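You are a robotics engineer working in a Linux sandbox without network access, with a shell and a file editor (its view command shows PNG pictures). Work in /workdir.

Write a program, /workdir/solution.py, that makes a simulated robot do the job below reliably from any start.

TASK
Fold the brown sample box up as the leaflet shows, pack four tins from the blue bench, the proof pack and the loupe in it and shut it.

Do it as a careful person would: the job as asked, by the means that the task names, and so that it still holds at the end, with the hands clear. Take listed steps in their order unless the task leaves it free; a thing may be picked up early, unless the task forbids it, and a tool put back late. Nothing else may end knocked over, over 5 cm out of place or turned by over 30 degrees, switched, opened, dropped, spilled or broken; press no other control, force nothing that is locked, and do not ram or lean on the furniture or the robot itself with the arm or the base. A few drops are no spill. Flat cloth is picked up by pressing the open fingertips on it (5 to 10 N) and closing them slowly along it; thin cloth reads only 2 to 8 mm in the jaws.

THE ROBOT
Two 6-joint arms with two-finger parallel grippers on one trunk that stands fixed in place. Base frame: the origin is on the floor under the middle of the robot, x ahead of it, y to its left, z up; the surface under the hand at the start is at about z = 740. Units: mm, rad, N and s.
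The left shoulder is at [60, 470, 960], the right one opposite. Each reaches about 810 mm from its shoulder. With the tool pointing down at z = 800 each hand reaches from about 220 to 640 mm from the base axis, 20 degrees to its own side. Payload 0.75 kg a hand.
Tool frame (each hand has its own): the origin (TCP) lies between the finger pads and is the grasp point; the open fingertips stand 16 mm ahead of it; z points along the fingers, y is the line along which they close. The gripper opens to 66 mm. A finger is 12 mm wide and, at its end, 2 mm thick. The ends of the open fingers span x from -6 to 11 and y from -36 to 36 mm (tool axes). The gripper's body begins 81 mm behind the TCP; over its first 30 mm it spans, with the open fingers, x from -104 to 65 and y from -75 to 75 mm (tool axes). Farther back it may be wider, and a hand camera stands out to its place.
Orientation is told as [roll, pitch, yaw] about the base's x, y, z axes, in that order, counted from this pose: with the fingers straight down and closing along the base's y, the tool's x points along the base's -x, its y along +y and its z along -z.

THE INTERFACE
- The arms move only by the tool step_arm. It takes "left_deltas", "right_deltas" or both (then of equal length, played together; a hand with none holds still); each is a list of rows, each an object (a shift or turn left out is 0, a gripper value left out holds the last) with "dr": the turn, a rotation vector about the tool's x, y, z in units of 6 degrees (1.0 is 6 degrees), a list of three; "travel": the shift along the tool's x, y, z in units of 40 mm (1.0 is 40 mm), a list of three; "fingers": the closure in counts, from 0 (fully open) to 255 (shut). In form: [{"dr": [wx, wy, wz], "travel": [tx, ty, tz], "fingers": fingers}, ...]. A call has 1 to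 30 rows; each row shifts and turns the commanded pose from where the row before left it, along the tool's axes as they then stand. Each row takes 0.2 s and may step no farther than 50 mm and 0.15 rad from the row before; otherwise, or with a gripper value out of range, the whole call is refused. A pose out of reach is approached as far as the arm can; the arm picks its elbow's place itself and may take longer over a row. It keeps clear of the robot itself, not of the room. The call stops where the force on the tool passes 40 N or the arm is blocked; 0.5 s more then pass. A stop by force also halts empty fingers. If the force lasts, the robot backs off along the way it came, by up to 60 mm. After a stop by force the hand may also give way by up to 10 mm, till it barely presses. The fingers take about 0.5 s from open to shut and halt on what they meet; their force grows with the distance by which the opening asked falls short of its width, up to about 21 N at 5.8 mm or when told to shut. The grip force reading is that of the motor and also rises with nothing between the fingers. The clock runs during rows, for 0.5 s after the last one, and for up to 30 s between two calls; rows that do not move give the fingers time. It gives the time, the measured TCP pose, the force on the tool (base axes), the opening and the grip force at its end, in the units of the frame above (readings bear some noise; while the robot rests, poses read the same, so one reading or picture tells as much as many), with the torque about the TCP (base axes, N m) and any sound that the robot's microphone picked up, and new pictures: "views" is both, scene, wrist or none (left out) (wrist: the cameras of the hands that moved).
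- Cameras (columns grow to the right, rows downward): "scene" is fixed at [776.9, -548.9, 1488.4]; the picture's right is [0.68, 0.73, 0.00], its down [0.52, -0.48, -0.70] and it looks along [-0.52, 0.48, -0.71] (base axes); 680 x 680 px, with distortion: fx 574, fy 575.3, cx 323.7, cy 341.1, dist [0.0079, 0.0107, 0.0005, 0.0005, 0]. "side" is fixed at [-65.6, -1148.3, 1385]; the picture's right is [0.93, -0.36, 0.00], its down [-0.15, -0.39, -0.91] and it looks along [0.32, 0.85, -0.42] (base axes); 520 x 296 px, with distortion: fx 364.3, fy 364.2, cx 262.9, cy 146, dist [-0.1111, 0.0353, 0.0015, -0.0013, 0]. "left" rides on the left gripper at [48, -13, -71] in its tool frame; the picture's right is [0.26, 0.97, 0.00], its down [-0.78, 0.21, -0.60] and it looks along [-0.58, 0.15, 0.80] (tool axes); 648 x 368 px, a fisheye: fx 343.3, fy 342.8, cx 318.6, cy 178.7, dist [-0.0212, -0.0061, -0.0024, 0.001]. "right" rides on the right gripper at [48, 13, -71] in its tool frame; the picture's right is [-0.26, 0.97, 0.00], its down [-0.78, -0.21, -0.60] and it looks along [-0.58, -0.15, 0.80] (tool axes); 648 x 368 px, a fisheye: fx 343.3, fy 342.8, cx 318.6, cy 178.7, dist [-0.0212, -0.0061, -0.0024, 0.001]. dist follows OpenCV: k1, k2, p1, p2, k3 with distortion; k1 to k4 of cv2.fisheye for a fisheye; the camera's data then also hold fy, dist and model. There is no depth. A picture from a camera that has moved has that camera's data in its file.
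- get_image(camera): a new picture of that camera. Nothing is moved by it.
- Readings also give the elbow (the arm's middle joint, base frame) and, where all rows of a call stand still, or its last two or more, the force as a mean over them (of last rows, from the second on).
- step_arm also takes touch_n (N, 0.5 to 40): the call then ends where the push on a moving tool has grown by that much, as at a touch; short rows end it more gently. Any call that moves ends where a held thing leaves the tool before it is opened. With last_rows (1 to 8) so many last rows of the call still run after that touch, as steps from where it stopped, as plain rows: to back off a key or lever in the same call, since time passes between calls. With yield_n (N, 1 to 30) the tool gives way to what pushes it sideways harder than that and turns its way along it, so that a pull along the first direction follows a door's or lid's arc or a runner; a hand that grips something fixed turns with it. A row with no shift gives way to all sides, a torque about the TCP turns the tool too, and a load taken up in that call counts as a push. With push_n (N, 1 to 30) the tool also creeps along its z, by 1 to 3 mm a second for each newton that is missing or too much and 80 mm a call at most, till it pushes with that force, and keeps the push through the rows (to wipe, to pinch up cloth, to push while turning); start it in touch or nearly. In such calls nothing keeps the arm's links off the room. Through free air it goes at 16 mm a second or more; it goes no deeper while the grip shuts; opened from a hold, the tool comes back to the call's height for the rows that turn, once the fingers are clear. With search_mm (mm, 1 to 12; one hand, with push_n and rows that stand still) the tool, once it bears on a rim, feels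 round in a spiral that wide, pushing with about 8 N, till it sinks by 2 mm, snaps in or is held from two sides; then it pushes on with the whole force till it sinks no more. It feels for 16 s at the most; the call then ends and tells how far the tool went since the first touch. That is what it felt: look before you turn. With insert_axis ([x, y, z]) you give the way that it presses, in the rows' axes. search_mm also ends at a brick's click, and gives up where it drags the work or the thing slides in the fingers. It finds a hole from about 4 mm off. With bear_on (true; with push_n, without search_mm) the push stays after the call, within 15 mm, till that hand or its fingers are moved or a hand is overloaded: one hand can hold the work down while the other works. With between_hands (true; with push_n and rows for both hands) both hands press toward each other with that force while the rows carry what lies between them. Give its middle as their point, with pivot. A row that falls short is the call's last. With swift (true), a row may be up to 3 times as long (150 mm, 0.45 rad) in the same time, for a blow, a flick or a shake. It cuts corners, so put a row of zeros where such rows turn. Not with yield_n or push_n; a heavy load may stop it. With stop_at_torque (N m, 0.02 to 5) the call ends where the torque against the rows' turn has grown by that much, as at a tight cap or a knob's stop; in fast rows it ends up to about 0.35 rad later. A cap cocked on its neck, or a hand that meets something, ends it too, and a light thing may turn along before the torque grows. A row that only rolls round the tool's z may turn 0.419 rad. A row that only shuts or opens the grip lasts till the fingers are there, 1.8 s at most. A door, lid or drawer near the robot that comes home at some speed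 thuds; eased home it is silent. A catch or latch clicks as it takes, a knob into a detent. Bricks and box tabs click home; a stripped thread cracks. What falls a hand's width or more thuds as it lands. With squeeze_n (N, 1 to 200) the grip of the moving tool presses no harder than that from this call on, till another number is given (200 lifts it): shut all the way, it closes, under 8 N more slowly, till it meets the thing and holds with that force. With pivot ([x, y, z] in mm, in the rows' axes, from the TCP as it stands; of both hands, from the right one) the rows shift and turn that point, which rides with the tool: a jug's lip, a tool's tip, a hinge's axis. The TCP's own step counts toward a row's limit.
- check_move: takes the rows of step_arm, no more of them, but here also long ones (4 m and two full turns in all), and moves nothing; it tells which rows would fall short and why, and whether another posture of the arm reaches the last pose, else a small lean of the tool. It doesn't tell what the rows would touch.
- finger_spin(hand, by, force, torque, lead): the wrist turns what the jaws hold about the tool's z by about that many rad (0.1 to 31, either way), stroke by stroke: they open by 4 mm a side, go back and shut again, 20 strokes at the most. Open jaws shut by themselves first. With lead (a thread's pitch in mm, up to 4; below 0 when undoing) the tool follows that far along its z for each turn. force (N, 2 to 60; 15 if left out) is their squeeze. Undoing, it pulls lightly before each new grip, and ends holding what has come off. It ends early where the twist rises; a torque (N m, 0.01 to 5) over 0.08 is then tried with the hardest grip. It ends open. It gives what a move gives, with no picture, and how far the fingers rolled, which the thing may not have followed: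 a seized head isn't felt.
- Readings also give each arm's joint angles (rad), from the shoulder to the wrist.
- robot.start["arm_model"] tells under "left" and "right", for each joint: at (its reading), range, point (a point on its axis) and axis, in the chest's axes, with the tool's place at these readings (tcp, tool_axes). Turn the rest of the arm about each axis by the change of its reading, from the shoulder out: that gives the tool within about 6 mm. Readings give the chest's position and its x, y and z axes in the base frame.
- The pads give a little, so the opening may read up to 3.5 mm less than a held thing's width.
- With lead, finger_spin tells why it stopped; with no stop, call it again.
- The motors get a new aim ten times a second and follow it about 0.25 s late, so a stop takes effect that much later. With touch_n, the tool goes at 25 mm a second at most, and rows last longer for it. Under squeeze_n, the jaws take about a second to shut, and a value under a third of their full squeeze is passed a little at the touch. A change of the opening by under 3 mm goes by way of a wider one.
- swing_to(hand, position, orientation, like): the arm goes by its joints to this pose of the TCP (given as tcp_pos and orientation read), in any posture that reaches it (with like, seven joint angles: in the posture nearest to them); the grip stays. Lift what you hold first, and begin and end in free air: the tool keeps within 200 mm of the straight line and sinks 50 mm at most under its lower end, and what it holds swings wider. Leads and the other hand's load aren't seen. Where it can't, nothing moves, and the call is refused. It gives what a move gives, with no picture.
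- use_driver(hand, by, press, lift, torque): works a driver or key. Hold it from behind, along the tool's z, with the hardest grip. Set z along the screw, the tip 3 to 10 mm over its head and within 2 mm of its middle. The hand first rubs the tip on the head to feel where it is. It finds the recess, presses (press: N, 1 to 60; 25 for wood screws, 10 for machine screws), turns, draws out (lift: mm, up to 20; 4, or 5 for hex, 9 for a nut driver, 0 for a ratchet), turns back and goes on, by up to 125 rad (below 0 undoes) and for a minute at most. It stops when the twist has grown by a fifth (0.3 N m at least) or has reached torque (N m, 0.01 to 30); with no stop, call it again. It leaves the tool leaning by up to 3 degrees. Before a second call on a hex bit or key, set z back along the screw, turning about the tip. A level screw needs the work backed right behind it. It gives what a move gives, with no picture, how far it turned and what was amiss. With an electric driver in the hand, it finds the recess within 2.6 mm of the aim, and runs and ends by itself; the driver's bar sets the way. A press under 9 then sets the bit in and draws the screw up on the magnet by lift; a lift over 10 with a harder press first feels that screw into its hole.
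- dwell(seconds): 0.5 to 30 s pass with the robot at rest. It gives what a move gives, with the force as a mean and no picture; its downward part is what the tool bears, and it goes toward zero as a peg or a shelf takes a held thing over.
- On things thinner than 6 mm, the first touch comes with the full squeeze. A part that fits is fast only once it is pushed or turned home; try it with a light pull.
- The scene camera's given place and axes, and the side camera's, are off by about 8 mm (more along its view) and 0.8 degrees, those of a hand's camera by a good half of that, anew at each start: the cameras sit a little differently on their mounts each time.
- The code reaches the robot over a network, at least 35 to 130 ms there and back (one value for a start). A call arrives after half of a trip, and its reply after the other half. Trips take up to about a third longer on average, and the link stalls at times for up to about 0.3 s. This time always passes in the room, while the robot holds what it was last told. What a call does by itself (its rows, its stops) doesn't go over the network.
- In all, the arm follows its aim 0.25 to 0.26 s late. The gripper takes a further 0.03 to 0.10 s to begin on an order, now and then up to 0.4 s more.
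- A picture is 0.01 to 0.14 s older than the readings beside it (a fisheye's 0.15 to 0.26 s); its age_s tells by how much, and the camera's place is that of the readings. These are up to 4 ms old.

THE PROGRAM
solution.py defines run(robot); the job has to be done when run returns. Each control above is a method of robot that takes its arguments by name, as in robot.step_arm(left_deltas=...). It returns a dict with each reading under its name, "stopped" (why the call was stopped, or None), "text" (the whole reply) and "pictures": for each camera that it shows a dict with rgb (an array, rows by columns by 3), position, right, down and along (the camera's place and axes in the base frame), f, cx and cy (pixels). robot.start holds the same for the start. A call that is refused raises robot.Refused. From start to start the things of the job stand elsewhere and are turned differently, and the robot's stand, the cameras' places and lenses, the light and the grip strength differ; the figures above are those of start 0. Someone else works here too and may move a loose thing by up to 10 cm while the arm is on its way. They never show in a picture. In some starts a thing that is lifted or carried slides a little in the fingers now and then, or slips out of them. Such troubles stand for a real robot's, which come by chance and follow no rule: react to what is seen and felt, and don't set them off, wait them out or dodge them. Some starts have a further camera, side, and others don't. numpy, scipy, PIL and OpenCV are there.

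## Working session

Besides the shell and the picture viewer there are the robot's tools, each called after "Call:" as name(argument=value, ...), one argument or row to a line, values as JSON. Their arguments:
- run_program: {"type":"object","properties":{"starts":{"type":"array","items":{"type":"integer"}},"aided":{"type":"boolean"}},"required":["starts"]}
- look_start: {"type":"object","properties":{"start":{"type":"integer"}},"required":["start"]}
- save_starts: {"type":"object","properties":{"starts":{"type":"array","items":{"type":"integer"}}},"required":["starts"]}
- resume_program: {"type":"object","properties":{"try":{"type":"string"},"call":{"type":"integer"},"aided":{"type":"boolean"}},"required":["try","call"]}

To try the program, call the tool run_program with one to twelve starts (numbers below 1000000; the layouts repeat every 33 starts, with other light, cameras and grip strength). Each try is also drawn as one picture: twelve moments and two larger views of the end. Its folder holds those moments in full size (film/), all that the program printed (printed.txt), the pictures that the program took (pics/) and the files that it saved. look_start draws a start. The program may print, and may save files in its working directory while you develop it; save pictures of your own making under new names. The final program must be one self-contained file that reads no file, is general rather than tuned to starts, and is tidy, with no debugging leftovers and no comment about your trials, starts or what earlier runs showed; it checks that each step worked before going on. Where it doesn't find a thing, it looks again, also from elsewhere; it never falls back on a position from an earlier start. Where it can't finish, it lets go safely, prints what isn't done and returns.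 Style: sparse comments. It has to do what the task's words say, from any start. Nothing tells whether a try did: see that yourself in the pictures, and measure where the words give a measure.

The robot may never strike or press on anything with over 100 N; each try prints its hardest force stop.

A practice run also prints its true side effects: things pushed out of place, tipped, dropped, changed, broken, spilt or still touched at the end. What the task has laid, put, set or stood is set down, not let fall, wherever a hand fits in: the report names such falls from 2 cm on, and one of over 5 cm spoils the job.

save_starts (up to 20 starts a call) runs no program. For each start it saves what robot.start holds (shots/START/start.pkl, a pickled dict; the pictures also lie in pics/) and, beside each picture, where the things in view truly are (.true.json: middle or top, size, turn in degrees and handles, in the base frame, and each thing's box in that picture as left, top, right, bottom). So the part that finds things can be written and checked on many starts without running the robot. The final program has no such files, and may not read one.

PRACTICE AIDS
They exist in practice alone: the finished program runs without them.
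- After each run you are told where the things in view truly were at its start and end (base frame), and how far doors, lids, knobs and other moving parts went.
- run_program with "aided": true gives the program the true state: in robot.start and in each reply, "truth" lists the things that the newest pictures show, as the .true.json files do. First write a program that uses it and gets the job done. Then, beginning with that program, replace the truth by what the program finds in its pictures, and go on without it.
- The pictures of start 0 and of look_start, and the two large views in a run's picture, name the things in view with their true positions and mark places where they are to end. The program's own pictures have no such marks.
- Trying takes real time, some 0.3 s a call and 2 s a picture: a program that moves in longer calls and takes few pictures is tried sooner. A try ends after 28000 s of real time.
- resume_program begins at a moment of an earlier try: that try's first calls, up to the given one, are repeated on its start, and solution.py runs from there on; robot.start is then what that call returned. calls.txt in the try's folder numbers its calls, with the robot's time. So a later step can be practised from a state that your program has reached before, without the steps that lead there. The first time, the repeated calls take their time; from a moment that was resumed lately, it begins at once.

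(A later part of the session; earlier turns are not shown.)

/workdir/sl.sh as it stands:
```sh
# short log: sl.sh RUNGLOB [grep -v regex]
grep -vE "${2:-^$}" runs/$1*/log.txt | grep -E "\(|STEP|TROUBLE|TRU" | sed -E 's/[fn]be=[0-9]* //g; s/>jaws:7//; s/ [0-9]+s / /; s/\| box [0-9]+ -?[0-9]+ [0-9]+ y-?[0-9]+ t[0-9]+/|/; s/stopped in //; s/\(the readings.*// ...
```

Call:
run_program(
  starts=[297,300,303,306,309,312,315,318,321,324],
  aided=true,
)

```text
start 297: the program ran to its end; ended at 1187 s after 566 calls; force stops 0; side effects: none; picture: runs/079_start297/film.png
truly, at the start (base frame, mm): brown sample box middle [365.0, -95.0, 741.0], turned -15.0 degrees; tin middle [272.0, -375.0, 749.0], turned -65.0 degrees; brown sample box inside top [365.0, -93.0, 743.0], turned -15.0 degrees; tin middle [366.0, 284.0, 749.0], turned -168.0 degrees; tin middle [504.0, 264.0, 749.0], turned -177.0 degrees; tin middle [528.0, -269.0, 749.0], turned 114.0 degrees; proof pack middle [374.0, -395.0, 749.0], turned -131.0 degrees; loupe middle [298.0, 236.0, 749.0], turned -70.0 degrees; brown sample box right front ear middle [451.0, -229.0, 741.0], turned to -0.0 degrees (shut 90.0, open 0.0); brown sample box left lid wing middle [314.0, 133.0, 741.0], turned to 0.0 degrees (shut 90.0, open 0.0); brown sample box lid middle [419.0, 101.0, 741.0], turned to 0.0 degrees (shut 90.0, open 0.0); brown sample box inner wall middle [323.0, -245.0, 741.0], turned to 0.0 degrees (shut 90.0, open 0.0); brown sample box left back ear middle [278.0, 37.0, 741.0], turned to 0.0 degrees (shut 90.0, open 0.0); brown sample box back wall middle [392.0, 6.0, 741.0], turned to -0.0 degrees (shut 90.0, open 0.0); brown sample box wall top middle [330.0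, -220.0, 741.0], turned to -0.0 degrees (shut 90.0, open 0.0); brown sample box front wall middle [337.0, -195.0, 741.0], turned to -0.0 degrees (shut 90.0, open 0.0)
truly, at the end (base frame, mm): brown sample box middle [378.0, -22.0, 741.0], turned 2.0 degrees; tin middle [377.0, 9.0, 752.0], turned 147.0 degrees; brown sample box inside top [378.0, -21.0, 743.0], turned 2.0 degrees; tin middle [425.0, 13.0, 752.0], turned 164.0 degrees; tin middle [434.0, -44.0, 752.0], turned 102.0 degrees; tin middle [328.0, -48.0, 752.0], turned -77.0 degrees; proof pack middle [376.0, -53.0, 752.0], turned -88.0 degrees; loupe middle [325.0, 11.0, 752.0], turned -39.0 degrees; brown sample box wall top middle [381.0, -101.0, 787.0], turned to 89.4 degrees (shut 90.0, open 0.0); brown sample box front wall middle [381.0, -104.0, 764.0], turned to 89.3 degrees (shut 90.0, open 0.0); brown sample box inner wall middle [381.0, -97.0, 764.0], turned to 89.7 degrees (shut 90.0, open 0.0); brown sample box left front ear middle [313.0, -103.0, 764.0], turned to 89.6 degrees (shut 90.0, open 0.0); brown sample box lid flap middle [380.0, -93.0, 762.0], turned to 87.9 degrees (shut 90.0, open 0.0); brown sample box right front ear middle [449.0, -98.0, 764.0], turned to 89.6 degrees (shut 90.0, open 0.0); scrap tray middle [410.0, 475.0, 752.0], turned -93.0 degrees; brown sample box back wall middle [375.0, 59.0, 764.0], turned to 90.1 degrees (shut 90.0, open 0.0)
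truly, parts that move: brown sample box right front ear turns from 90 (shut) to 0 (open) degrees: -0 at the start, -13.4 to 108.5 on the way, 89.6 at the end; brown sample box left lid wing turns from 90 (shut) to 0 (open) degrees: 0 at the start, 0 to 134 on the way, 87.4 at the end; brown sample box lid turns from 90 (shut) to 0 (open) degrees: 0 at the start, -6.2 to 92.4 on the way, 92.4 at the end; brown sample box inner wall turns from 90 (shut) to 0 (open) degrees: 0 at the start, 0 to 109.4 on the way, 89.7 at the end; brown sample box left back ear turns from 90 (shut) to 0 (open) degrees: 0 at the start, -27.1 to 154 on the way, 90 at the end; brown sample box back wall turns from 90 (shut) to 0 (open) degrees: -0 at the start, -0.9 to 90.6 on the way, 90.1 at the end; brown sample box wall top turns from 90 (shut) to 0 (open) degrees: -0 at the start, -0 to 96.6 on the way, 89.4 at the end; brown sample box front wall turns from 90 (shut) to 0 (open) degrees: -0 at the start, -0 to 90.5 on the way, 89.3 at the end
Attempt 1 to make room round the blank failed: the tin is not in the jaws
END OK 1187 s

start 300: the program ran to its end; ended at 1137 s after 531 calls; force stops 0; side effects: none; picture: runs/079_start300/film.png
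truly, at the start (base frame, mm): brown sample box middle [401.0, -100.0, 741.0], turned -7.0 degrees; tin middle [353.0, 257.0, 749.0], turned -160.0 degrees; brown sample box inside top [401.0, -98.0, 743.0], turned -7.0 degrees; tin middle [328.0, -354.0, 749.0], turned -96.0 degrees; tin middle [481.0, 353.0, 749.0], turned -58.0 degrees; tin middle [575.0, -289.0, 749.0], turned -62.0 degrees; proof pack middle [475.0, -388.0, 749.0], turned -69.0 degrees; loupe middle [435.0, 277.0, 749.0], turned 3.0 degrees; brown sample box front wall middle [387.0, -203.0, 741.0], turned to -0.0 degrees (shut 90.0, open 0.0); brown sample box wall top middle [384.0, -229.0, 741.0], turned to -0.0 degrees (shut 90.0, open 0.0); brown sample box inner wall middle [380.0, -254.0, 741.0], turned to 0.0 degrees (shut 90.0, open 0.0); brown sample box left lid wing middle [319.0, 119.0, 741.0], turned to 0.0 degrees (shut 90.0, open 0.0); brown sample box left front ear middle [269.0, -190.0, 741.0], turned to -0.0 degrees (shut 90.0, open 0.0); brown sample box left back ear middle [296.0, 19.0, 741.0], turned to 0.0 degrees (shut 90.0, open 0.0); brown sample box lid middle [427.0, 102.0, 741.0], turned to 0.0 degrees (shut 90.0, open 0.0); brown sample box right front ear middle [505.0, -221.0, 741.0], turned to -0.0 degrees (shut 90.0, open 0.0)
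truly, at the end (base frame, mm): brown sample box middle [369.0, -33.0, 741.0], turned -1.0 degrees; tin middle [422.0, 8.0, 752.0], turned 79.0 degrees; brown sample box inside top [369.0, -31.0, 743.0], turned -1.0 degrees; tin middle [315.0, -48.0, 752.0], turned -59.0 degrees; tin middle [427.0, -53.0, 752.0], turned -96.0 degrees; tin middle [317.0, 2.0, 752.0], turned -52.0 degrees; proof pack middle [370.0, -60.0, 752.0], turned -91.0 degrees; loupe middle [373.0, 0.0, 752.0], turned -63.0 degrees; brown sample box wall top middle [368.0, -111.0, 787.0], turned to 89.1 degrees (shut 90.0, open 0.0); brown sample box front wall middle [368.0, -115.0, 764.0], turned to 89.3 degrees (shut 90.0, open 0.0); brown sample box inner wall middle [368.0, -107.0, 765.0], turned to 90.0 degrees (shut 90.0, open 0.0); brown sample box lid flap middle [368.0, -104.0, 762.0], turned to 87.6 degrees (shut 90.0, open 0.0); brown sample box left front ear middle [300.0, -110.0, 764.0], turned to 89.6 degrees (shut 90.0, open 0.0); brown sample box right front ear middle [436.0, -112.0, 764.0], turned to 89.6 degrees (shut 90.0, open 0.0); scrap tray middle [460.0, 475.0, 752.0], turned -93.0 degrees; brown sample box lid middle [369.0, -28.0, 783.0], turned to 92.6 degrees (shut 90.0, open 0.0)
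truly, parts that move: brown sample box front wall turns from 90 (shut) to 0 (open) degrees: -0 at the start, -0 to 90.5 on the way, 89.3 at the end; brown sample box wall top turns from 90 (shut) to 0 (open) degrees: -0 at the start, -0 to 94.4 on the way, 89.1 at the end; brown sample box inner wall turns from 90 (shut) to 0 (open) degrees: 0 at the start, 0 to 109.9 on the way, 90 at the end; brown sample box left lid wing turns from 90 (shut) to 0 (open) degrees: 0 at the start, 0 to 136.4 on the way, 87 at the end; brown sample box left front ear turns from 90 (shut) to 0 (open) degrees: -0 at the start, -27.9 to 106.4 on the way, 89.6 at the end; brown sample box left back ear turns from 90 (shut) to 0 (open) degrees: 0 at the start, -27.9 to 155.3 on the way, 89.6 at the end; brown sample box lid turns from 90 (shut) to 0 (open) degrees: 0 at the start, -6.3 to 92.6 on the way, 92.6 at the end; brown sample box right front ear turns from 90 (shut) to 0 (open) degrees: -0 at the start, -14.2 to 107.2 on the way, 89.6 at the end
Attempt 1 to pack thing 5 of 6 failed: the tin came down on something
END OK 1136 s

start 303: the program ran to its end; ended at 1100 s after 498 calls; force stops 0; side effects: none; picture: runs/079_start303/film.png
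truly, at the start (base frame, mm): brown sample box middle [395.0, 62.0, 741.0], turned -11.0 degrees; tin middle [562.0, 471.0, 749.0], turned 85.0 degrees; brown sample box inside top [395.0, 63.0, 743.0], turned -11.0 degrees; tin middle [488.0, 460.0, 749.0], turned -28.0 degrees; tin middle [361.0, -196.0, 749.0], turned 87.0 degrees; tin middle [554.0, -180.0, 749.0], turned -7.0 degrees; proof pack middle [437.0, -246.0, 749.0], turned 16.0 degrees; loupe middle [391.0, 458.0, 749.0], turned 125.0 degrees; brown sample box left front ear middle [257.0, -19.0, 741.0], turned to -0.0 degrees (shut 90.0, open 0.0); brown sample box wall top middle [369.0, -66.0, 741.0], turned to -0.0 degrees (shut 90.0, open 0.0); brown sample box inner wall middle [364.0, -91.0, 741.0], turned to 0.0 degrees (shut 90.0, open 0.0); brown sample box front wall middle [374.0, -41.0, 741.0], turned to -0.0 degrees (shut 90.0, open 0.0); brown sample box lid middle [435.0, 261.0, 741.0], turned to 0.0 degrees (shut 90.0, open 0.0); brown sample box left lid wing middle [329.0, 285.0, 741.0], turned to 0.0 degrees (shut 90.0, open 0.0); brown sample box lid flap middle [454.0, 353.0, 741.0], turned to 0.0 degrees (shut 90.0, open 0.0); brown sample box left side middle [278.0, 85.0, 741.0], turned to 0.0 degrees (shut 90.0, open 0.0)
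truly, at the end (base frame, mm): brown sample box middle [366.0, -5.0, 741.0], turned 1.0 degrees; tin middle [420.0, -25.0, 752.0], turned 73.0 degrees; brown sample box inside top [366.0, -3.0, 743.0], turned 1.0 degrees; tin middle [311.0, -23.0, 752.0], turned 4.0 degrees; tin middle [411.0, 37.0, 752.0], turned 5.0 degrees; tin middle [317.0, 31.0, 752.0], turned 128.0 degrees; proof pack middle [365.0, -29.0, 752.0], turned 92.0 degrees; loupe middle [364.0, 31.0, 752.0], turned 53.0 degrees; brown sample box wall top middle [367.0, -83.0, 787.0], turned to 90.2 degrees (shut 90.0, open 0.0); brown sample box front wall middle [367.0, -86.0, 764.0], turned to 89.3 degrees (shut 90.0, open 0.0); brown sample box back wall middle [365.0, 77.0, 764.0], turned to 90.3 degrees (shut 90.0, open 0.0); brown sample box inner wall middle [367.0, -79.0, 764.0], turned to 88.9 degrees (shut 90.0, open 0.0); brown sample box left front ear middle [299.0, -84.0, 764.0], turned to 89.6 degrees (shut 90.0, open 0.0); brown sample box lid flap middle [367.0, -76.0, 762.0], turned to 88.1 degrees (shut 90.0, open 0.0); brown sample box right front ear middle [435.0, -82.0, 764.0], turned to 89.6 degrees (shut 90.0, open 0.0); brown sample box left back ear middle [294.0, 73.0, 764.0], turned to 90.0 degrees (shut 90.0, open 0.0)
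truly, parts that move: brown sample box left front ear turns from 90 (shut) to 0 (open) degrees: -0 at the start, -26.9 to 106.9 on the way, 89.6 at the end; brown sample box wall top turns from 90 (shut) to 0 (open) degrees: -0 at the start, -0 to 97.2 on the way, 90.2 at the end; brown sample box inner wall turns from 90 (shut) to 0 (open) degrees: 0 at the start, 0 to 109.7 on the way, 88.9 at the end; brown sample box front wall turns from 90 (shut) to 0 (open) degrees: -0 at the start, -0 to 90.5 on the way, 89.3 at the end; brown sample box lid turns from 90 (shut) to 0 (open) degrees: 0 at the start, -5.9 to 92.2 on the way, 92.2 at the end; brown sample box left lid wing turns from 90 (shut) to 0 (open) degrees: 0 at the start, 0 to 136.4 on the way, 87.3 at the end; brown sample box lid flap turns from 90 (shut) to 0 (open) degrees: 0 at the start, -26 to 130.3 on the way, 88.1 at the end; brown sample box left side turns from 90 (shut) to 0 (open) degrees: 0 at the start, 0 to 145.7 on the way, 89.6 at the end
END OK 1100 s

start 306: the program ran to its end; ended at 1068 s after 495 calls; force stops 0; side effects: none; picture: runs/079_start306/film.png
truly, at the start (base frame, mm): brown sample box middle [402.0, 24.0, 741.0], turned -34.0 degrees; tin middle [539.0, -272.0, 749.0], turned 26.0 degrees; brown sample box inside top [403.0, 25.0, 743.0], turned -34.0 degrees; tin middle [515.0, 409.0, 749.0], turned -36.0 degrees; tin middle [302.0, 278.0, 749.0], turned -175.0 degrees; tin middle [278.0, -181.0, 749.0], turned -61.0 degrees; proof pack middle [293.0, -299.0, 749.0], turned 29.0 degrees; loupe middle [285.0, 373.0, 749.0], turned -5.0 degrees; brown sample box left lid wing middle [427.0, 256.0, 741.0], turned to 0.0 degrees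 (shut 90.0, open 0.0); brown sample box lid middle [516.0, 192.0, 741.0], turned to 0.0 degrees (shut 90.0, open 0.0); brown sample box lid flap middle [569.0, 271.0, 741.0], turned to 0.0 degrees (shut 90.0, open 0.0); brown sample box left back ear middle [362.0, 176.0, 741.0], turned to 0.0 degrees (shut 90.0, open 0.0); brown sample box back wall middle [461.0, 110.0, 741.0], turned to -0.0 degrees (shut 90.0, open 0.0); brown sample box inner wall middle [315.0, -105.0, 741.0], turned to 0.0 degrees (shut 90.0, open 0.0); brown sample box wall top middle [329.0, -84.0, 741.0], turned to -0.0 degrees (shut 90.0, open 0.0); brown sample box front wall middle [344.0, -63.0, 741.0], turned to -0.0 degrees (shut 90.0, open 0.0)
truly, at the end (base frame, mm): brown sample box middle [369.0, -14.0, 741.0], turned -1.0 degrees; tin middle [372.0, 15.0, 752.0], turned 116.0 degrees; brown sample box inside top [369.0, -13.0, 743.0], turned -1.0 degrees; tin middle [312.0, -35.0, 752.0], turned -83.0 degrees; tin middle [425.0, -36.0, 752.0], turned 12.0 degrees; tin middle [322.0, 26.0, 752.0], turned -75.0 degrees; proof pack middle [367.0, -39.0, 752.0], turned 88.0 degrees; loupe middle [421.0, 16.0, 752.0], turned -23.0 degrees; brown sample box wall top middle [367.0, -93.0, 787.0], turned to 88.3 degrees (shut 90.0, open 0.0); brown sample box front wall middle [367.0, -96.0, 764.0], turned to 89.3 degrees (shut 90.0, open 0.0); brown sample box inner wall middle [367.0, -89.0, 765.0], turned to 90.8 degrees (shut 90.0, open 0.0); brown sample box left front ear middle [299.0, -91.0, 764.0], turned to 89.6 degrees (shut 90.0, open 0.0); brown sample box lid flap middle [367.0, -85.0, 762.0], turned to 86.0 degrees (shut 90.0, open 0.0); brown sample box right front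 ear middle [435.0, -94.0, 764.0], turned to 89.6 degrees (shut 90.0, open 0.0); brown sample box back wall middle [370.0, 68.0, 764.0], turned to 88.6 degrees (shut 90.0, open 0.0); brown sample box left back ear middle [299.0, 66.0, 764.0], turned to 89.5 degrees (shut 90.0, open 0.0)
truly, parts that move: brown sample box left lid wing turns from 90 (shut) to 0 (open) degrees: 0 at the start, 0 to 134.9 on the way, 87.5 at the end; brown sample box lid turns from 90 (shut) to 0 (open) degrees: 0 at the start, -7 to 93.9 on the way, 93.9 at the end; brown sample box lid flap turns from 90 (shut) to 0 (open) degrees: 0 at the start, -27.5 to 127.8 on the way, 86 at the end; brown sample box left back ear turns from 90 (shut) to 0 (open) degrees: 0 at the start, -27.9 to 154.8 on the way, 89.5 at the end; brown sample box back wall turns from 90 (shut) to 0 (open) degrees: -0 at the start, -0.2 to 90.6 on the way, 88.6 at the end; brown sample box inner wall turns from 90 (shut) to 0 (open) degrees: 0 at the start, 0 to 110.7 on the way, 90.8 at the end; brown sample box wall top turns from 90 (shut) to 0 (open) degrees: -0 at the start, -0 to 97.1 on the way, 88.3 at the end; brown sample box front wall turns from 90 (shut) to 0 (open) degrees: -0 at the start, -0 to 90.5 on the way, 89.3 at the end
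END OK 1068 s

start 309: the program ran to its end; ended at 1114 s after 516 calls; force stops 0; side effects: none; picture: runs/079_start309/film.png
truly, at the start (base frame, mm): brown sample box middle [403.0, 58.0, 741.0], turned -4.0 degrees; tin middle [356.0, 454.0, 749.0], turned 130.0 degrees; brown sample box inside top [403.0, 60.0, 743.0], turned -4.0 degrees; tin middle [455.0, 487.0, 749.0], turned -124.0 degrees; tin middle [346.0, -216.0, 749.0], turned -84.0 degrees; tin middle [536.0, -143.0, 749.0], turned -111.0 degrees; proof pack middle [456.0, -172.0, 749.0], turned 94.0 degrees; loupe middle [518.0, 411.0, 749.0], turned -50.0 degrees; brown sample box lid middle [417.0, 261.0, 741.0], turned to 0.0 degrees (shut 90.0, open 0.0); brown sample box left lid wing middle [308.0, 271.0, 741.0], turned to 0.0 degrees (shut 90.0, open 0.0); brown sample box back wall middle [410.0, 162.0, 741.0], turned to -0.0 degrees (shut 90.0, open 0.0); brown sample box left back ear middle [292.0, 170.0, 741.0], turned to 0.0 degrees (shut 90.0, open 0.0); brown sample box left front ear middle [277.0, -40.0, 741.0], turned to -0.0 degrees (shut 90.0, open 0.0); brown sample box lid flap middle [423.0, 356.0, 741.0], turned to 0.0 degrees (shut 90.0, open 0.0); brown sample box right lid wing middle [526.0, 257.0, 741.0], turned to 0.0 degrees (shut 90.0, open 0.0); brown sample box left side middle [284.0, 66.0, 741.0], turned to 0.0 degrees (shut 90.0, open 0.0)
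truly, at the end (base frame, mm): brown sample box middle [366.0, -20.0, 741.0], turned -1.0 degrees; tin middle [311.0, -41.0, 752.0], turned -110.0 degrees; brown sample box inside top [366.0, -18.0, 743.0], turned -1.0 degrees; tin middle [420.0, -43.0, 752.0], turned -124.0 degrees; tin middle [323.0, 9.0, 752.0], turned 87.0 degrees; tin middle [414.0, 13.0, 752.0], turned 138.0 degrees; proof pack middle [365.0, -46.0, 752.0], turned 90.0 degrees; loupe middle [368.0, 6.0, 752.0], turned -118.0 degrees; brown sample box wall top middle [365.0, -98.0, 787.0], turned to 90.4 degrees (shut 90.0, open 0.0); brown sample box front wall middle [365.0, -102.0, 764.0], turned to 89.3 degrees (shut 90.0, open 0.0); brown sample box inner wall middle [365.0, -95.0, 764.0], turned to 88.7 degrees (shut 90.0, open 0.0); brown sample box lid flap middle [365.0, -91.0, 762.0], turned to 87.8 degrees (shut 90.0, open 0.0); brown sample box left front ear middle [297.0, -97.0, 764.0], turned to 89.6 degrees (shut 90.0, open 0.0); brown sample box right front ear middle [433.0, -99.0, 764.0], turned to 89.6 degrees (shut 90.0, open 0.0); brown sample box back wall middle [368.0, 62.0, 764.0], turned to 90.0 degrees (shut 90.0, open 0.0); brown sample box left back ear middle [296.0, 59.0, 764.0], turned to 90.0 degrees (shut 90.0, open 0.0)
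truly, parts that move: brown sample box lid turns from 90 (shut) to 0 (open) degrees: 0 at the start, -6.3 to 92.5 on the way, 92.5 at the end; brown sample box left lid wing turns from 90 (shut) to 0 (open) degrees: 0 at the start, 0 to 135.6 on the way, 87.4 at the end; brown sample box back wall turns from 90 (shut) to 0 (open) degrees: -0 at the start, -1.1 to 90.5 on the way, 90 at the end; brown sample box left back ear turns from 90 (shut) to 0 (open) degrees: 0 at the start, -26.2 to 152.1 on the way, 90 at the end; brown sample box left front ear turns from 90 (shut) to 0 (open) degrees: -0 at the start, -26.3 to 107.2 on the way, 89.6 at the end; brown sample box lid flap turns from 90 (shut) to 0 (open) degrees: 0 at the start, -26.2 to 130 on the way, 87.8 at the end; brown sample box right lid wing turns from 90 (shut) to 0 (open) degrees: 0 at the start, 0 to 134.5 on the way, 87.1 at the end; brown sample box left side turns from 90 (shut) to 0 (open) degrees: 0 at the start, 0 to 145.5 on the way, 89.7 at the end
END OK 1114 s

start 312: the program ran to its end; ended at 1035 s after 489 calls; force stops 0; side effects: none; picture: runs/079_start312/film.png
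truly, at the start (base frame, mm): brown sample box middle [392.0, -34.0, 741.0], turned 11.0 degrees; tin middle [380.0, -249.0, 749.0], turned 96.0 degrees; brown sample box inside top [391.0, -32.0, 743.0], turned 11.0 degrees; tin middle [325.0, 342.0, 749.0], turned 44.0 degrees; tin middle [430.0, 363.0, 749.0], turned -28.0 degrees; tin middle [573.0, -216.0, 749.0], turned 139.0 degrees; proof pack middle [373.0, -324.0, 749.0], turned 125.0 degrees; loupe middle [573.0, 353.0, 749.0], turned 126.0 degrees; brown sample box lid middle [353.0, 166.0, 741.0], turned to 0.0 degrees (shut 90.0, open 0.0); brown sample box left lid wing middle [245.0, 148.0, 741.0], turned to 0.0 degrees (shut 90.0, open 0.0); brown sample box back wall middle [372.0, 69.0, 741.0], turned to -0.0 degrees (shut 90.0, open 0.0); brown sample box left front ear middle [295.0, -161.0, 741.0], turned to -0.0 degrees (shut 90.0, open 0.0); brown sample box lid flap middle [335.0, 259.0, 741.0], turned to 0.0 degrees (shut 90.0, open 0.0); brown sample box left back ear middle [255.0, 45.0, 741.0], turned to 0.0 degrees (shut 90.0, open 0.0); brown sample box front wall middle [412.0, -136.0, 741.0], turned to -0.0 degrees (shut 90.0, open 0.0); brown sample box left side middle [275.0, -56.0, 741.0], turned to 0.0 degrees (shut 90.0, open 0.0)
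truly, at the end (base frame, mm): brown sample box middle [381.0, -34.0, 741.0], turned -1.0 degrees; tin middle [437.0, -56.0, 752.0], turned 84.0 degrees; brown sample box inside top [381.0, -32.0, 743.0], turned -1.0 degrees; tin middle [322.0, -53.0, 752.0], turned 136.0 degrees; tin middle [379.0, 3.0, 752.0], turned -17.0 degrees; tin middle [333.0, 3.0, 752.0], turned 6.0 degrees; proof pack middle [380.0, -55.0, 752.0], turned 89.0 degrees; loupe middle [435.0, -2.0, 752.0], turned -175.0 degrees; brown sample box wall top middle [379.0, -112.0, 786.0], turned to 93.6 degrees (shut 90.0, open 0.0); brown sample box front wall middle [379.0, -116.0, 764.0], turned to 89.4 degrees (shut 90.0, open 0.0); brown sample box inner wall middle [379.0, -109.0, 764.0], turned to 85.5 degrees (shut 90.0, open 0.0); brown sample box left front ear middle [311.0, -111.0, 764.0], turned to 89.6 degrees (shut 90.0, open 0.0); brown sample box lid flap middle [379.0, -104.0, 762.0], turned to 84.5 degrees (shut 90.0, open 0.0); brown sample box right front ear middle [447.0, -114.0, 764.0], turned to 89.6 degrees (shut 90.0, open 0.0); brown sample box back wall middle [383.0, 49.0, 764.0], turned to 87.4 degrees (shut 90.0, open 0.0); brown sample box left back ear middle [311.0, 46.0, 764.0], turned to 89.5 degrees (shut 90.0, open 0.0)
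truly, parts that move: brown sample box lid turns from 90 (shut) to 0 (open) degrees: 0 at the start, -8.5 to 95.1 on the way, 95.1 at the end; brown sample box left lid wing turns from 90 (shut) to 0 (open) degrees: 0 at the start, 0 to 134.9 on the way, 87.4 at the end; brown sample box back wall turns from 90 (shut) to 0 (open) degrees: -0 at the start, -1.3 to 90.5 on the way, 87.4 at the end; brown sample box left front ear turns from 90 (shut) to 0 (open) degrees: -0 at the start, -33.2 to 109.6 on the way, 89.6 at the end; brown sample box lid flap turns from 90 (shut) to 0 (open) degrees: 0 at the start, -26.1 to 134.4 on the way, 84.5 at the end; brown sample box left back ear turns from 90 (shut) to 0 (open) degrees: 0 at the start, -33.2 to 154.3 on the way, 89.5 at the end; brown sample box front wall turns from 90 (shut) to 0 (open) degrees: -0 at the start, -0 to 90.4 on the way, 89.4 at the end; brown sample box left side turns from 90 (shut) to 0 (open) degrees: 0 at the start, 0 to 147.8 on the way, 89.8 at the end
END OK 1036 s

start 315: the program ran to its end; ended at 1166 s after 544 calls; force stops 0; side effects: none; picture: runs/079_start315/film.png
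truly, at the start (base frame, mm): brown sample box middle [428.0, -139.0, 741.0], turned 21.0 degrees; tin middle [578.0, -367.0, 749.0], turned 93.0 degrees; brown sample box inside top [427.0, -138.0, 743.0], turned 21.0 degrees; tin middle [303.0, -449.0, 749.0], turned -114.0 degrees; tin middle [546.0, 106.0, 749.0], turned 69.0 degrees; tin middle [327.0, 226.0, 749.0], turned 141.0 degrees; proof pack middle [469.0, -414.0, 749.0], turned -82.0 degrees; loupe middle [502.0, 184.0, 749.0], turned -93.0 degrees; brown sample box left front ear middle [355.0, -281.0, 741.0], turned to -0.0 degrees (shut 90.0, open 0.0); brown sample box left side middle [317.0, -182.0, 741.0], turned to 0.0 degrees (shut 90.0, open 0.0); brown sample box wall top middle [474.0, -261.0, 741.0], turned to -0.0 degrees (shut 90.0, open 0.0); brown sample box inner wall middle [483.0, -285.0, 741.0], turned to 0.0 degrees (shut 90.0, open 0.0); brown sample box front wall middle [465.0, -237.0, 741.0], turned to -0.0 degrees (shut 90.0, open 0.0); brown sample box left lid wing middle [253.0, 15.0, 741.0], turned to 0.0 degrees (shut 90.0, open 0.0); brown sample box lid middle [356.0, 51.0, 741.0], turned to 0.0 degrees (shut 90.0, open 0.0); brown sample box left back ear middle [280.0, -85.0, 741.0], turned to 0.0 degrees (shut 90.0, open 0.0)
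truly, at the end (base frame, mm): brown sample box middle [370.0, -18.0, 741.0], turned 0.0 degrees; tin middle [374.0, 17.0, 752.0], turned 6.0 degrees; brown sample box inside top [370.0, -16.0, 743.0], turned 0.0 degrees; tin middle [428.0, 16.0, 752.0], turned 143.0 degrees; tin middle [316.0, -40.0, 752.0], turned 91.0 degrees; tin middle [426.0, -43.0, 752.0], turned -120.0 degrees; proof pack middle [372.0, -40.0, 752.0], turned -90.0 degrees; loupe middle [316.0, 17.0, 752.0], turned -107.0 degrees; brown sample box wall top middle [370.0, -96.0, 787.0], turned to 89.8 degrees (shut 90.0, open 0.0); brown sample box front wall middle [370.0, -99.0, 764.0], turned to 89.3 degrees (shut 90.0, open 0.0); scrap tray middle [460.0, 425.0, 752.0], turned -93.0 degrees; brown sample box inner wall middle [370.0, -92.0, 764.0], turned to 89.3 degrees (shut 90.0, open 0.0); brown sample box left front ear middle [302.0, -96.0, 764.0], turned to 89.6 degrees (shut 90.0, open 0.0); brown sample box lid flap middle [370.0, -89.0, 762.0], turned to 88.1 degrees (shut 90.0, open 0.0); brown sample box right front ear middle [438.0, -96.0, 764.0], turned to 89.6 degrees (shut 90.0, open 0.0); brown sample box back wall middle [370.0, 64.0, 764.0], turned to 90.3 degrees (shut 90.0, open 0.0)
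truly, parts that move: brown sample box left front ear turns from 90 (shut) to 0 (open) degrees: -0 at the start, -33 to 110 on the way, 89.6 at the end; brown sample box left side turns from 90 (shut) to 0 (open) degrees: 0 at the start, 0 to 147.7 on the way, 89.8 at the end; brown sample box wall top turns from 90 (shut) to 0 (open) degrees: -0 at the start, -0 to 96.4 on the way, 89.8 at the end; brown sample box inner wall turns from 90 (shut) to 0 (open) degrees: 0 at the start, 0 to 106 on the way, 89.3 at the end; brown sample box front wall turns from 90 (shut) to 0 (open) degrees: -0 at the start, -0 to 90.5 on the way, 89.3 at the end; brown sample box left lid wing turns from 90 (shut) to 0 (open) degrees: 0 at the start, 0 to 134.2 on the way, 87.5 at the end; brown sample box lid turns from 90 (shut) to 0 (open) degrees: 0 at the start, -8.5 to 92.2 on the way, 92.2 at the end; brown sample box left back ear turns from 90 (shut) to 0 (open) degrees: 0 at the start, -33 to 154.9 on the way, 90 at the end
END OK 1166 s

start 318: the program ran to its end; ended at 1092 s after 479 calls; force stops 0; side effects: none; picture: runs/079_start318/film.png
truly, at the start (base frame, mm): brown sample box middle [460.0, -37.0, 741.0], turned -10.0 degrees; tin middle [620.0, 338.0, 749.0], turned 77.0 degrees; brown sample box inside top [460.0, -36.0, 743.0], turned -10.0 degrees; tin middle [432.0, 351.0, 749.0], turned -55.0 degrees; tin middle [618.0, -253.0, 749.0], turned -117.0 degrees; tin middle [433.0, -306.0, 749.0], turned -42.0 degrees; proof pack middle [590.0, -346.0, 749.0], turned 175.0 degrees; loupe middle [500.0, 316.0, 749.0], turned 173.0 degrees; brown sample box left back ear middle [360.0, 85.0, 741.0], turned to 0.0 degrees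 (shut 90.0, open 0.0); brown sample box left lid wing middle [388.0, 185.0, 741.0], turned to 0.0 degrees (shut 90.0, open 0.0); brown sample box left front ear middle [324.0, -122.0, 741.0], turned to -0.0 degrees (shut 90.0, open 0.0); brown sample box left side middle [342.0, -17.0, 741.0], turned to 0.0 degrees (shut 90.0, open 0.0); brown sample box lid middle [495.0, 163.0, 741.0], turned to 0.0 degrees (shut 90.0, open 0.0); brown sample box back wall middle [478.0, 65.0, 741.0], turned to -0.0 degrees (shut 90.0, open 0.0); brown sample box front wall middle [442.0, -140.0, 741.0], turned to -0.0 degrees (shut 90.0, open 0.0); brown sample box wall top middle [437.0, -165.0, 741.0], turned to -0.0 degrees (shut 90.0, open 0.0)
truly, at the end (base frame, mm): brown sample box middle [373.0, -13.0, 741.0], turned -2.0 degrees; tin middle [319.0, -33.0, 752.0], turned -44.0 degrees; brown sample box inside top [374.0, -11.0, 743.0], turned -2.0 degrees; tin middle [430.0, -42.0, 752.0], turned -145.0 degrees; tin middle [377.0, 20.0, 752.0], turned -39.0 degrees; tin middle [328.0, 25.0, 752.0], turned 47.0 degrees; proof pack middle [375.0, -43.0, 752.0], turned 89.0 degrees; loupe middle [425.0, 14.0, 752.0], turned 140.0 degrees; brown sample box wall top middle [371.0, -92.0, 787.0], turned to 88.6 degrees (shut 90.0, open 0.0); brown sample box front wall middle [371.0, -95.0, 764.0], turned to 89.3 degrees (shut 90.0, open 0.0); brown sample box inner wall middle [371.0, -88.0, 765.0], turned to 90.5 degrees (shut 90.0, open 0.0); brown sample box lid flap middle [371.0, -85.0, 762.0], turned to 88.2 degrees (shut 90.0, open 0.0); brown sample box right front ear middle [439.0, -94.0, 764.0], turned to 89.6 degrees (shut 90.0, open 0.0); brown sample box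 left front ear middle [303.0, -89.0, 764.0], turned to 89.6 degrees (shut 90.0, open 0.0); brown sample box back wall middle [376.0, 68.0, 764.0], turned to 90.4 degrees (shut 90.0, open 0.0); brown sample box left back ear middle [305.0, 67.0, 764.0], turned to 89.8 degrees (shut 90.0, open 0.0)
truly, parts that move: brown sample box left back ear turns from 90 (shut) to 0 (open) degrees: 0 at the start, -26.1 to 154.3 on the way, 89.8 at the end; brown sample box left lid wing turns from 90 (shut) to 0 (open) degrees: 0 at the start, 0 to 134 on the way, 87 at the end; brown sample box left front ear turns from 90 (shut) to 0 (open) degrees: -0 at the start, -26.2 to 109.1 on the way, 89.6 at the end; brown sample box left side turns from 90 (shut) to 0 (open) degrees: 0 at the start, 0 to 145.4 on the way, 89.2 at the end; brown sample box lid turns from 90 (shut) to 0 (open) degrees: 0 at the start, -9.2 to 92.1 on the way, 92.1 at the end; brown sample box back wall turns from 90 (shut) to 0 (open) degrees: -0 at the start, -0.2 to 90.6 on the way, 90.4 at the end; brown sample box front wall turns from 90 (shut) to 0 (open) degrees: -0 at the start, -0 to 90.7 on the way, 89.3 at the end; brown sample box wall top turns from 90 (shut) to 0 (open) degrees: -0 at the start, -0 to 97.2 on the way, 88.6 at the end
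Attempt 1 to make room round the blank failed: the loupe is not in the jaws
END OK 1092 s

start 321: the program ran to its end; ended at 1017 s after 469 calls; force stops 0; side effects: none; picture: runs/079_start321/film.png
truly, at the start (base frame, mm): brown sample box middle [358.0, -62.0, 741.0], turned -2.0 degrees; tin middle [462.0, -279.0, 749.0], turned -76.0 degrees; brown sample box inside top [358.0, -60.0, 743.0], turned -2.0 degrees; tin middle [549.0, -330.0, 749.0], turned 8.0 degrees; tin middle [270.0, 391.0, 749.0], turned 169.0 degrees; tin middle [610.0, 251.0, 749.0], turned -110.0 degrees; proof pack middle [386.0, -320.0, 749.0], turned 150.0 degrees; loupe middle [536.0, 337.0, 749.0], turned 175.0 degrees; brown sample box wall top middle [354.0, -192.0, 741.0], turned to -0.0 degrees (shut 90.0, open 0.0); brown sample box inner wall middle [353.0, -217.0, 741.0], turned to 0.0 degrees (shut 90.0, open 0.0); brown sample box front wall middle [355.0, -166.0, 741.0], turned to -0.0 degrees (shut 90.0, open 0.0); brown sample box lid middle [363.0, 141.0, 741.0], turned to 0.0 degrees (shut 90.0, open 0.0); brown sample box lid flap middle [366.0, 236.0, 741.0], turned to 0.0 degrees (shut 90.0, open 0.0); brown sample box right lid wing middle [472.0, 141.0, 741.0], turned to 0.0 degrees (shut 90.0, open 0.0); brown sample box right front ear middle [474.0, -172.0, 741.0], turned to -0.0 degrees (shut 90.0, open 0.0); brown sample box back wall middle [360.0, 42.0, 741.0], turned to -0.0 degrees (shut 90.0, open 0.0)
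truly, at the end (base frame, mm): brown sample box middle [371.0, -14.0, 741.0], turned -1.0 degrees; tin middle [425.0, -38.0, 752.0], turned -93.0 degrees; brown sample box inside top [371.0, -12.0, 743.0], turned -1.0 degrees; tin middle [313.0, -34.0, 752.0], turned 1.0 degrees; tin middle [372.0, 19.0, 752.0], turned -160.0 degrees; tin middle [417.0, 20.0, 752.0], turned 149.0 degrees; proof pack middle [369.0, -39.0, 752.0], turned 88.0 degrees; loupe middle [324.0, 14.0, 752.0], turned -135.0 degrees; brown sample box wall top middle [369.0, -93.0, 787.0], turned to 89.2 degrees (shut 90.0, open 0.0); brown sample box front wall middle [369.0, -96.0, 764.0], turned to 89.3 degrees (shut 90.0, open 0.0); brown sample box inner wall middle [369.0, -89.0, 765.0], turned to 89.9 degrees (shut 90.0, open 0.0); brown sample box left front ear middle [301.0, -91.0, 764.0], turned to 89.6 degrees (shut 90.0, open 0.0); brown sample box lid flap middle [369.0, -85.0, 762.0], turned to 88.4 degrees (shut 90.0, open 0.0); brown sample box right front ear middle [437.0, -94.0, 764.0], turned to 89.6 degrees (shut 90.0, open 0.0); brown sample box back wall middle [372.0, 67.0, 764.0], turned to 90.5 degrees (shut 90.0, open 0.0); brown sample box left back ear middle [301.0, 65.0, 764.0], turned to 90.0 degrees (shut 90.0, open 0.0)
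truly, parts that move: brown sample box wall top turns from 90 (shut) to 0 (open) degrees: -0 at the start, -0 to 97.2 on the way, 89.2 at the end; brown sample box inner wall turns from 90 (shut) to 0 (open) degrees: 0 at the start, 0 to 110.2 on the way, 89.9 at the end; brown sample box front wall turns from 90 (shut) to 0 (open) degrees: -0 at the start, -0 to 90.4 on the way, 89.3 at the end; brown sample box lid turns from 90 (shut) to 0 (open) degrees: 0 at the start, -10 to 91.9 on the way, 91.9 at the end; brown sample box lid flap turns from 90 (shut) to 0 (open) degrees: 0 at the start, -22.2 to 130.1 on the way, 88.4 at the end; brown sample box right lid wing turns from 90 (shut) to 0 (open) degrees: 0 at the start, 0 to 134.6 on the way, 86.8 at the end; brown sample box right front ear turns from 90 (shut) to 0 (open) degrees: -0 at the start, -12.2 to 107.9 on the way, 89.6 at the end; brown sample box back wall turns from 90 (shut) to 0 (open) degrees: -0 at the start, -0.9 to 90.6 on the way, 90.5 at the end
END OK 1017 s

start 324: the program ran to its end; ended at 1097 s after 516 calls; force stops 0; side effects: none; picture: runs/079_start324/film.png
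truly, at the start (base frame, mm): brown sample box middle [423.0, 84.0, 741.0], turned 0.0 degrees; tin middle [604.0, -103.0, 749.0], turned 104.0 degrees; brown sample box inside top [423.0, 85.0, 743.0], turned 0.0 degrees; tin middle [374.0, -194.0, 749.0], turned 58.0 degrees; tin middle [420.0, 426.0, 749.0], turned 139.0 degrees; tin middle [580.0, 398.0, 749.0], turned -49.0 degrees; proof pack middle [489.0, -158.0, 749.0], turned 63.0 degrees; loupe middle [578.0, 505.0, 749.0], turned 180.0 degrees; brown sample box left front ear middle [304.0, -22.0, 741.0], turned to -0.0 degrees (shut 90.0, open 0.0); brown sample box front wall middle [423.0, -21.0, 741.0], turned to -0.0 degrees (shut 90.0, open 0.0); brown sample box wall top middle [422.0, -47.0, 741.0], turned to -0.0 degrees (shut 90.0, open 0.0); brown sample box inner wall middle [422.0, -72.0, 741.0], turned to 0.0 degrees (shut 90.0, open 0.0); brown sample box left side middle [304.0, 84.0, 741.0], turned to 0.0 degrees (shut 90.0, open 0.0); brown sample box right front ear middle [542.0, -24.0, 741.0], turned to -0.0 degrees (shut 90.0, open 0.0); brown sample box left back ear middle [305.0, 188.0, 741.0], turned to 0.0 degrees (shut 90.0, open 0.0); brown sample box right side middle [542.0, 83.0, 741.0], turned to 0.0 degrees (shut 90.0, open 0.0)
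truly, at the end (base frame, mm): brown sample box middle [365.0, -16.0, 741.0], turned 1.0 degrees; tin middle [421.0, -38.0, 752.0], turned 44.0 degrees; brown sample box inside top [365.0, -14.0, 743.0], turned 1.0 degrees; tin middle [311.0, -43.0, 752.0], turned -84.0 degrees; tin middle [365.0, 19.0, 752.0], turned -155.0 degrees; tin middle [317.0, 15.0, 752.0], turned -11.0 degrees; proof pack middle [366.0, -45.0, 752.0], turned 92.0 degrees; loupe middle [414.0, 16.0, 752.0], turned -174.0 degrees; brown sample box wall top middle [367.0, -94.0, 787.0], turned to 89.1 degrees (shut 90.0, open 0.0); brown sample box front wall middle [367.0, -98.0, 764.0], turned to 89.3 degrees (shut 90.0, open 0.0); brown sample box inner wall middle [366.0, -90.0, 765.0], turned to 90.0 degrees (shut 90.0, open 0.0); brown sample box left front ear middle [299.0, -96.0, 764.0], turned to 89.6 degrees (shut 90.0, open 0.0); brown sample box lid flap middle [366.0, -86.0, 762.0], turned to 85.0 degrees (shut 90.0, open 0.0); brown sample box right front ear middle [435.0, -93.0, 764.0], turned to 89.6 degrees (shut 90.0, open 0.0); brown sample box back wall middle [363.0, 67.0, 764.0], turned to 87.8 degrees (shut 90.0, open 0.0); brown sample box right back ear middle [434.0, 64.0, 764.0], turned to 89.4 degrees (shut 90.0, open 0.0)
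truly, parts that move: brown sample box left front ear turns from 90 (shut) to 0 (open) degrees: -0 at the start, -37.9 to 109.3 on the way, 89.6 at the end; brown sample box front wall turns from 90 (shut) to 0 (open) degrees: -0 at the start, -0 to 90.5 on the way, 89.3 at the end; brown sample box wall top turns from 90 (shut) to 0 (open) degrees: -0 at the start, -0 to 97.4 on the way, 89.1 at the end; brown sample box inner wall turns from 90 (shut) to 0 (open) degrees: 0 at the start, 0 to 109.3 on the way, 90 at the end; brown sample box left side turns from 90 (shut) to 0 (open) degrees: 0 at the start, 0 to 148.9 on the way, 89.9 at the end; brown sample box right front ear turns from 90 (shut) to 0 (open) degrees: -0 at the start, -6.5 to 109.8 on the way, 89.6 at the end; brown sample box left back ear turns from 90 (shut) to 0 (open) degrees: 0 at the start, -37.9 to 153.8 on the way, 90 at the end; brown sample box right side turns from 90 (shut) to 0 (open) degrees: 0 at the start, 0 to 137.6 on the way, 89.1 at the end
END OK 1096 s
```

```bash
cd /workdir; sh sl.sh 079_start300 "scan\|retreat" | grep -B12 -A3 "TROUBLE" | cut -c1-150; sh sl.sh 079_start300 zzz | grep THINGS | tail -4| cut -c1-170; sh sl.sh 079_start312 zzz | tail -14 | cut -c1-170; sh sl.sh 079_start321 zzz | tail -11 | cut -c1-170
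```

```text
426 pack:16>bring:17 L(-66,359,21) e(-2.7,1.9,-1.5) F(-1,-1,-9) w41.0
427 pack:16>bring:18 L(111,97,70) e(-0.7,-1.3,-5.6) F(18,-18,-4) w41.0
428 pack:16>bring:18 L(-0,31,70) e(1.8,-0.3,-4.0) F(9,-15,-4) w41.0
429 pack:16>bring:19 L(-0,31,20) e(2.6,-1.5,4.8) F(2,-3,14) w41.0
433 pack:16>bring:19 L(-0,31,8) e(3.7,-3.1,15.1) F(-5,8,27) w41.0
435 pack:16>bring:25 L(143,336,36) e(-2.0,-0.4,-4.5) F(14,-6,-6) w41.0
436 pack:16>bring:25 L(-66,359,21) e(-2.6,-0.5,-0.6) F(7,-4,-7) w41.0
437 pack:16>bring:26 L(-66,359,18) e(-3.3,-0.8,-0.5) F(2,-1,4) w41.0
440 pack:16>bring:26 L(-66,359,6) e(3.2,-0.7,1.0) F(2,-0,4) w41.0
441 pack:16>bring:26 L(-66,359,6) e(2.2,-0.5,-0.3) F(-2,2,2) w49.9
442 pack:16>bring:26 L(-66,359,61) e(0.3,-0.5,-0.2) F(-0,1,-8) w49.9
443 pack:16>bring:26 L(-66,359,176) e(1.0,-1.8,0.0) F(-1,-1,-7) w49.9
  TROUBLE the tin came down on something
444 look_again:2>retreat:8 L(-65,358,176) e(-2.1,0.0,-1.4) F(-2,2,0) w64.1 R(-1,-274,218) e(0.0,0.0,0.0) F(0,0,-1) w66.0
445 look_again:2>retreat:14 L(-68,360,236) e(-1.2,-1.3,-1.1) F(0,-1,-6) w64.1
446 look_again:2>retreat:15 L(-20,308,219) e(-1.4,-1.0,-1.7) F(-8,4,-1) w64.1
  THINGS t(316,344)0.92 t(476,348)0.87 l(532,296)0.86 PACKED t(426,-37)0.96 t(315,-32)0.95 p(370,-44)0.76
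  THINGS t(316,344)0.92 t(476,348)0.87 PACKED t(314,-34)0.95 l(370,13)0.87 p(368,-46)0.68 t(425,-38)0.67
  THINGS t(476,348)0.91 PACKED t(314,-34)0.95 t(421,19)0.92 l(370,11)0.88 t(425,-38)0.71 p(368,-46)0.68
  THINGS  PACKED t(312,12)0.96 t(310,-34)0.94 t(417,20)0.91 l(366,11)0.88 t(421,-39)0.70 p(364,-46)0.68
475 shut:17 L(86,29,132) e(2.5,1.8,-1.6) F(19,-13,-5) w65.9
476 shut:18 L(-0,120,66) e(-1.6,-0.1,-2.7) F(8,-6,-6) w65.9
477 shut:21 L(-30,105,23) e(-2.3,0.3,-2.8) F(-2,2,3) w65.9
479 shut:23 L(-30,89,23) e(0.1,-0.8,0.9) F(-5,5,6) w65.9
480 shut:26 L(-30,89,23) e(1.5,-0.6,0.4) F(-3,6,3) w65.9 R(-30,-38,83) e(-2.1,1.5,-1.8) F(-8,-13,3) w54.4
481 shut:28 R(-30,-43,54) e(-1.8,-0.6,-3.3) F(-5,-9,5) w54.7
482 shut:31 R(-30,-53,52) e(-3.0,-0.1,-4.9) F(-7,-8,4) w65.9
483 shut:33 L(-30,89,23) e(1.3,-2.1,0.6) F(0,0,3) w65.9 R(-30,-52,54) e(-2.9,0.6,-4.2) F(-7,-10,6) w65.5
484 shut:35 R(-30,-52,54) e(-2.7,1.7,-4.0) F(-6,-9,13) w65.2
486 shut:37 R(-30,-52,54) e(-2.7,2.1,-3.9) F(0,2,4) w65.5
487 shut:38 L(-0,130,80) e(1.6,0.9,-0.3) F(0,-1,-8) w65.9 R(-30,-52,144) e(-2.9,0.7,-3.5) F(1,2,-6) w65.5
489 locate:2>look:2 L(-22,305,219) e(-0.3,0.6,-0.7) F(2,-2,-6) w65.9 R(-14,-274,219) e(0.9,-1.6,0.7) F(8,3,1) w65.5
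  LOC (376.2,-26.4,-0.3) back=88 ffe=90 flap=90 front=90 fs=90 fw=90 inner=90 lid=96 nfe=90 ns=90 nw=90 top=90 mis 0.005 [254, 257, 364]
  TRU box 381 -34 741 y-1 t0 back=87 ffe=90 flap=84 front=89 inner=86 nfe=90 top=94
459 shut:23 L(-30,89,23) e(0.3,0.3,-0.1) F(-6,5,5) w65.5
460 shut:26 L(-30,89,23) e(0.2,-0.9,0.4) F(-4,6,4) w65.5 R(-30,-38,83) e(-1.8,2.1,0.8) F(-7,-14,3) w54.5
461 shut:28 R(-30,-43,54) e(-1.9,0.7,-0.0) F(-5,-10,6) w54.7
462 shut:31 R(-30,-53,52) e(-3.0,2.6,-1.4) F(-6,-8,3) w66.0
463 shut:33 L(-30,89,23) e(-1.2,-2.7,-0.0) F(-4,4,4) w65.5 R(-30,-52,54) e(-3.4,2.2,-1.0) F(-6,-10,3) w66.0
464 shut:35 R(-30,-52,54) e(-3.2,1.7,-3.8) F(-0,-0,8) w66.0
466 shut:37 R(-30,-52,54) e(-3.6,0.7,-3.7) F(-0,-1,-0) w65.8
467 shut:38 L(0,130,80) e(2.2,-2.4,1.4) F(0,-2,-7) w65.5 R(-30,-52,144) e(-3.2,0.1,2.0) F(1,2,-7) w65.8
469 locate:2>look:2 L(-25,303,219) e(1.6,2.0,-2.1) F(2,-1,-6) w65.5 R(-7,-276,219) e(-0.3,-3.8,-0.6) F(10,5,2) w65.8
  LOC (374.9,-18.4,-1.8) back=91 ffe=90 flap=90 front=91 fs=89 fw=90 inner=90 lid=87 nfe=90 ns=88 nw=90 top=90 mis 0.010 [322, 267, 389]
  TRU box 371 -14 741 y-1 t0 back=90 ffe=90 flap=88 front=89 inner=90 nfe=90 top=89
```

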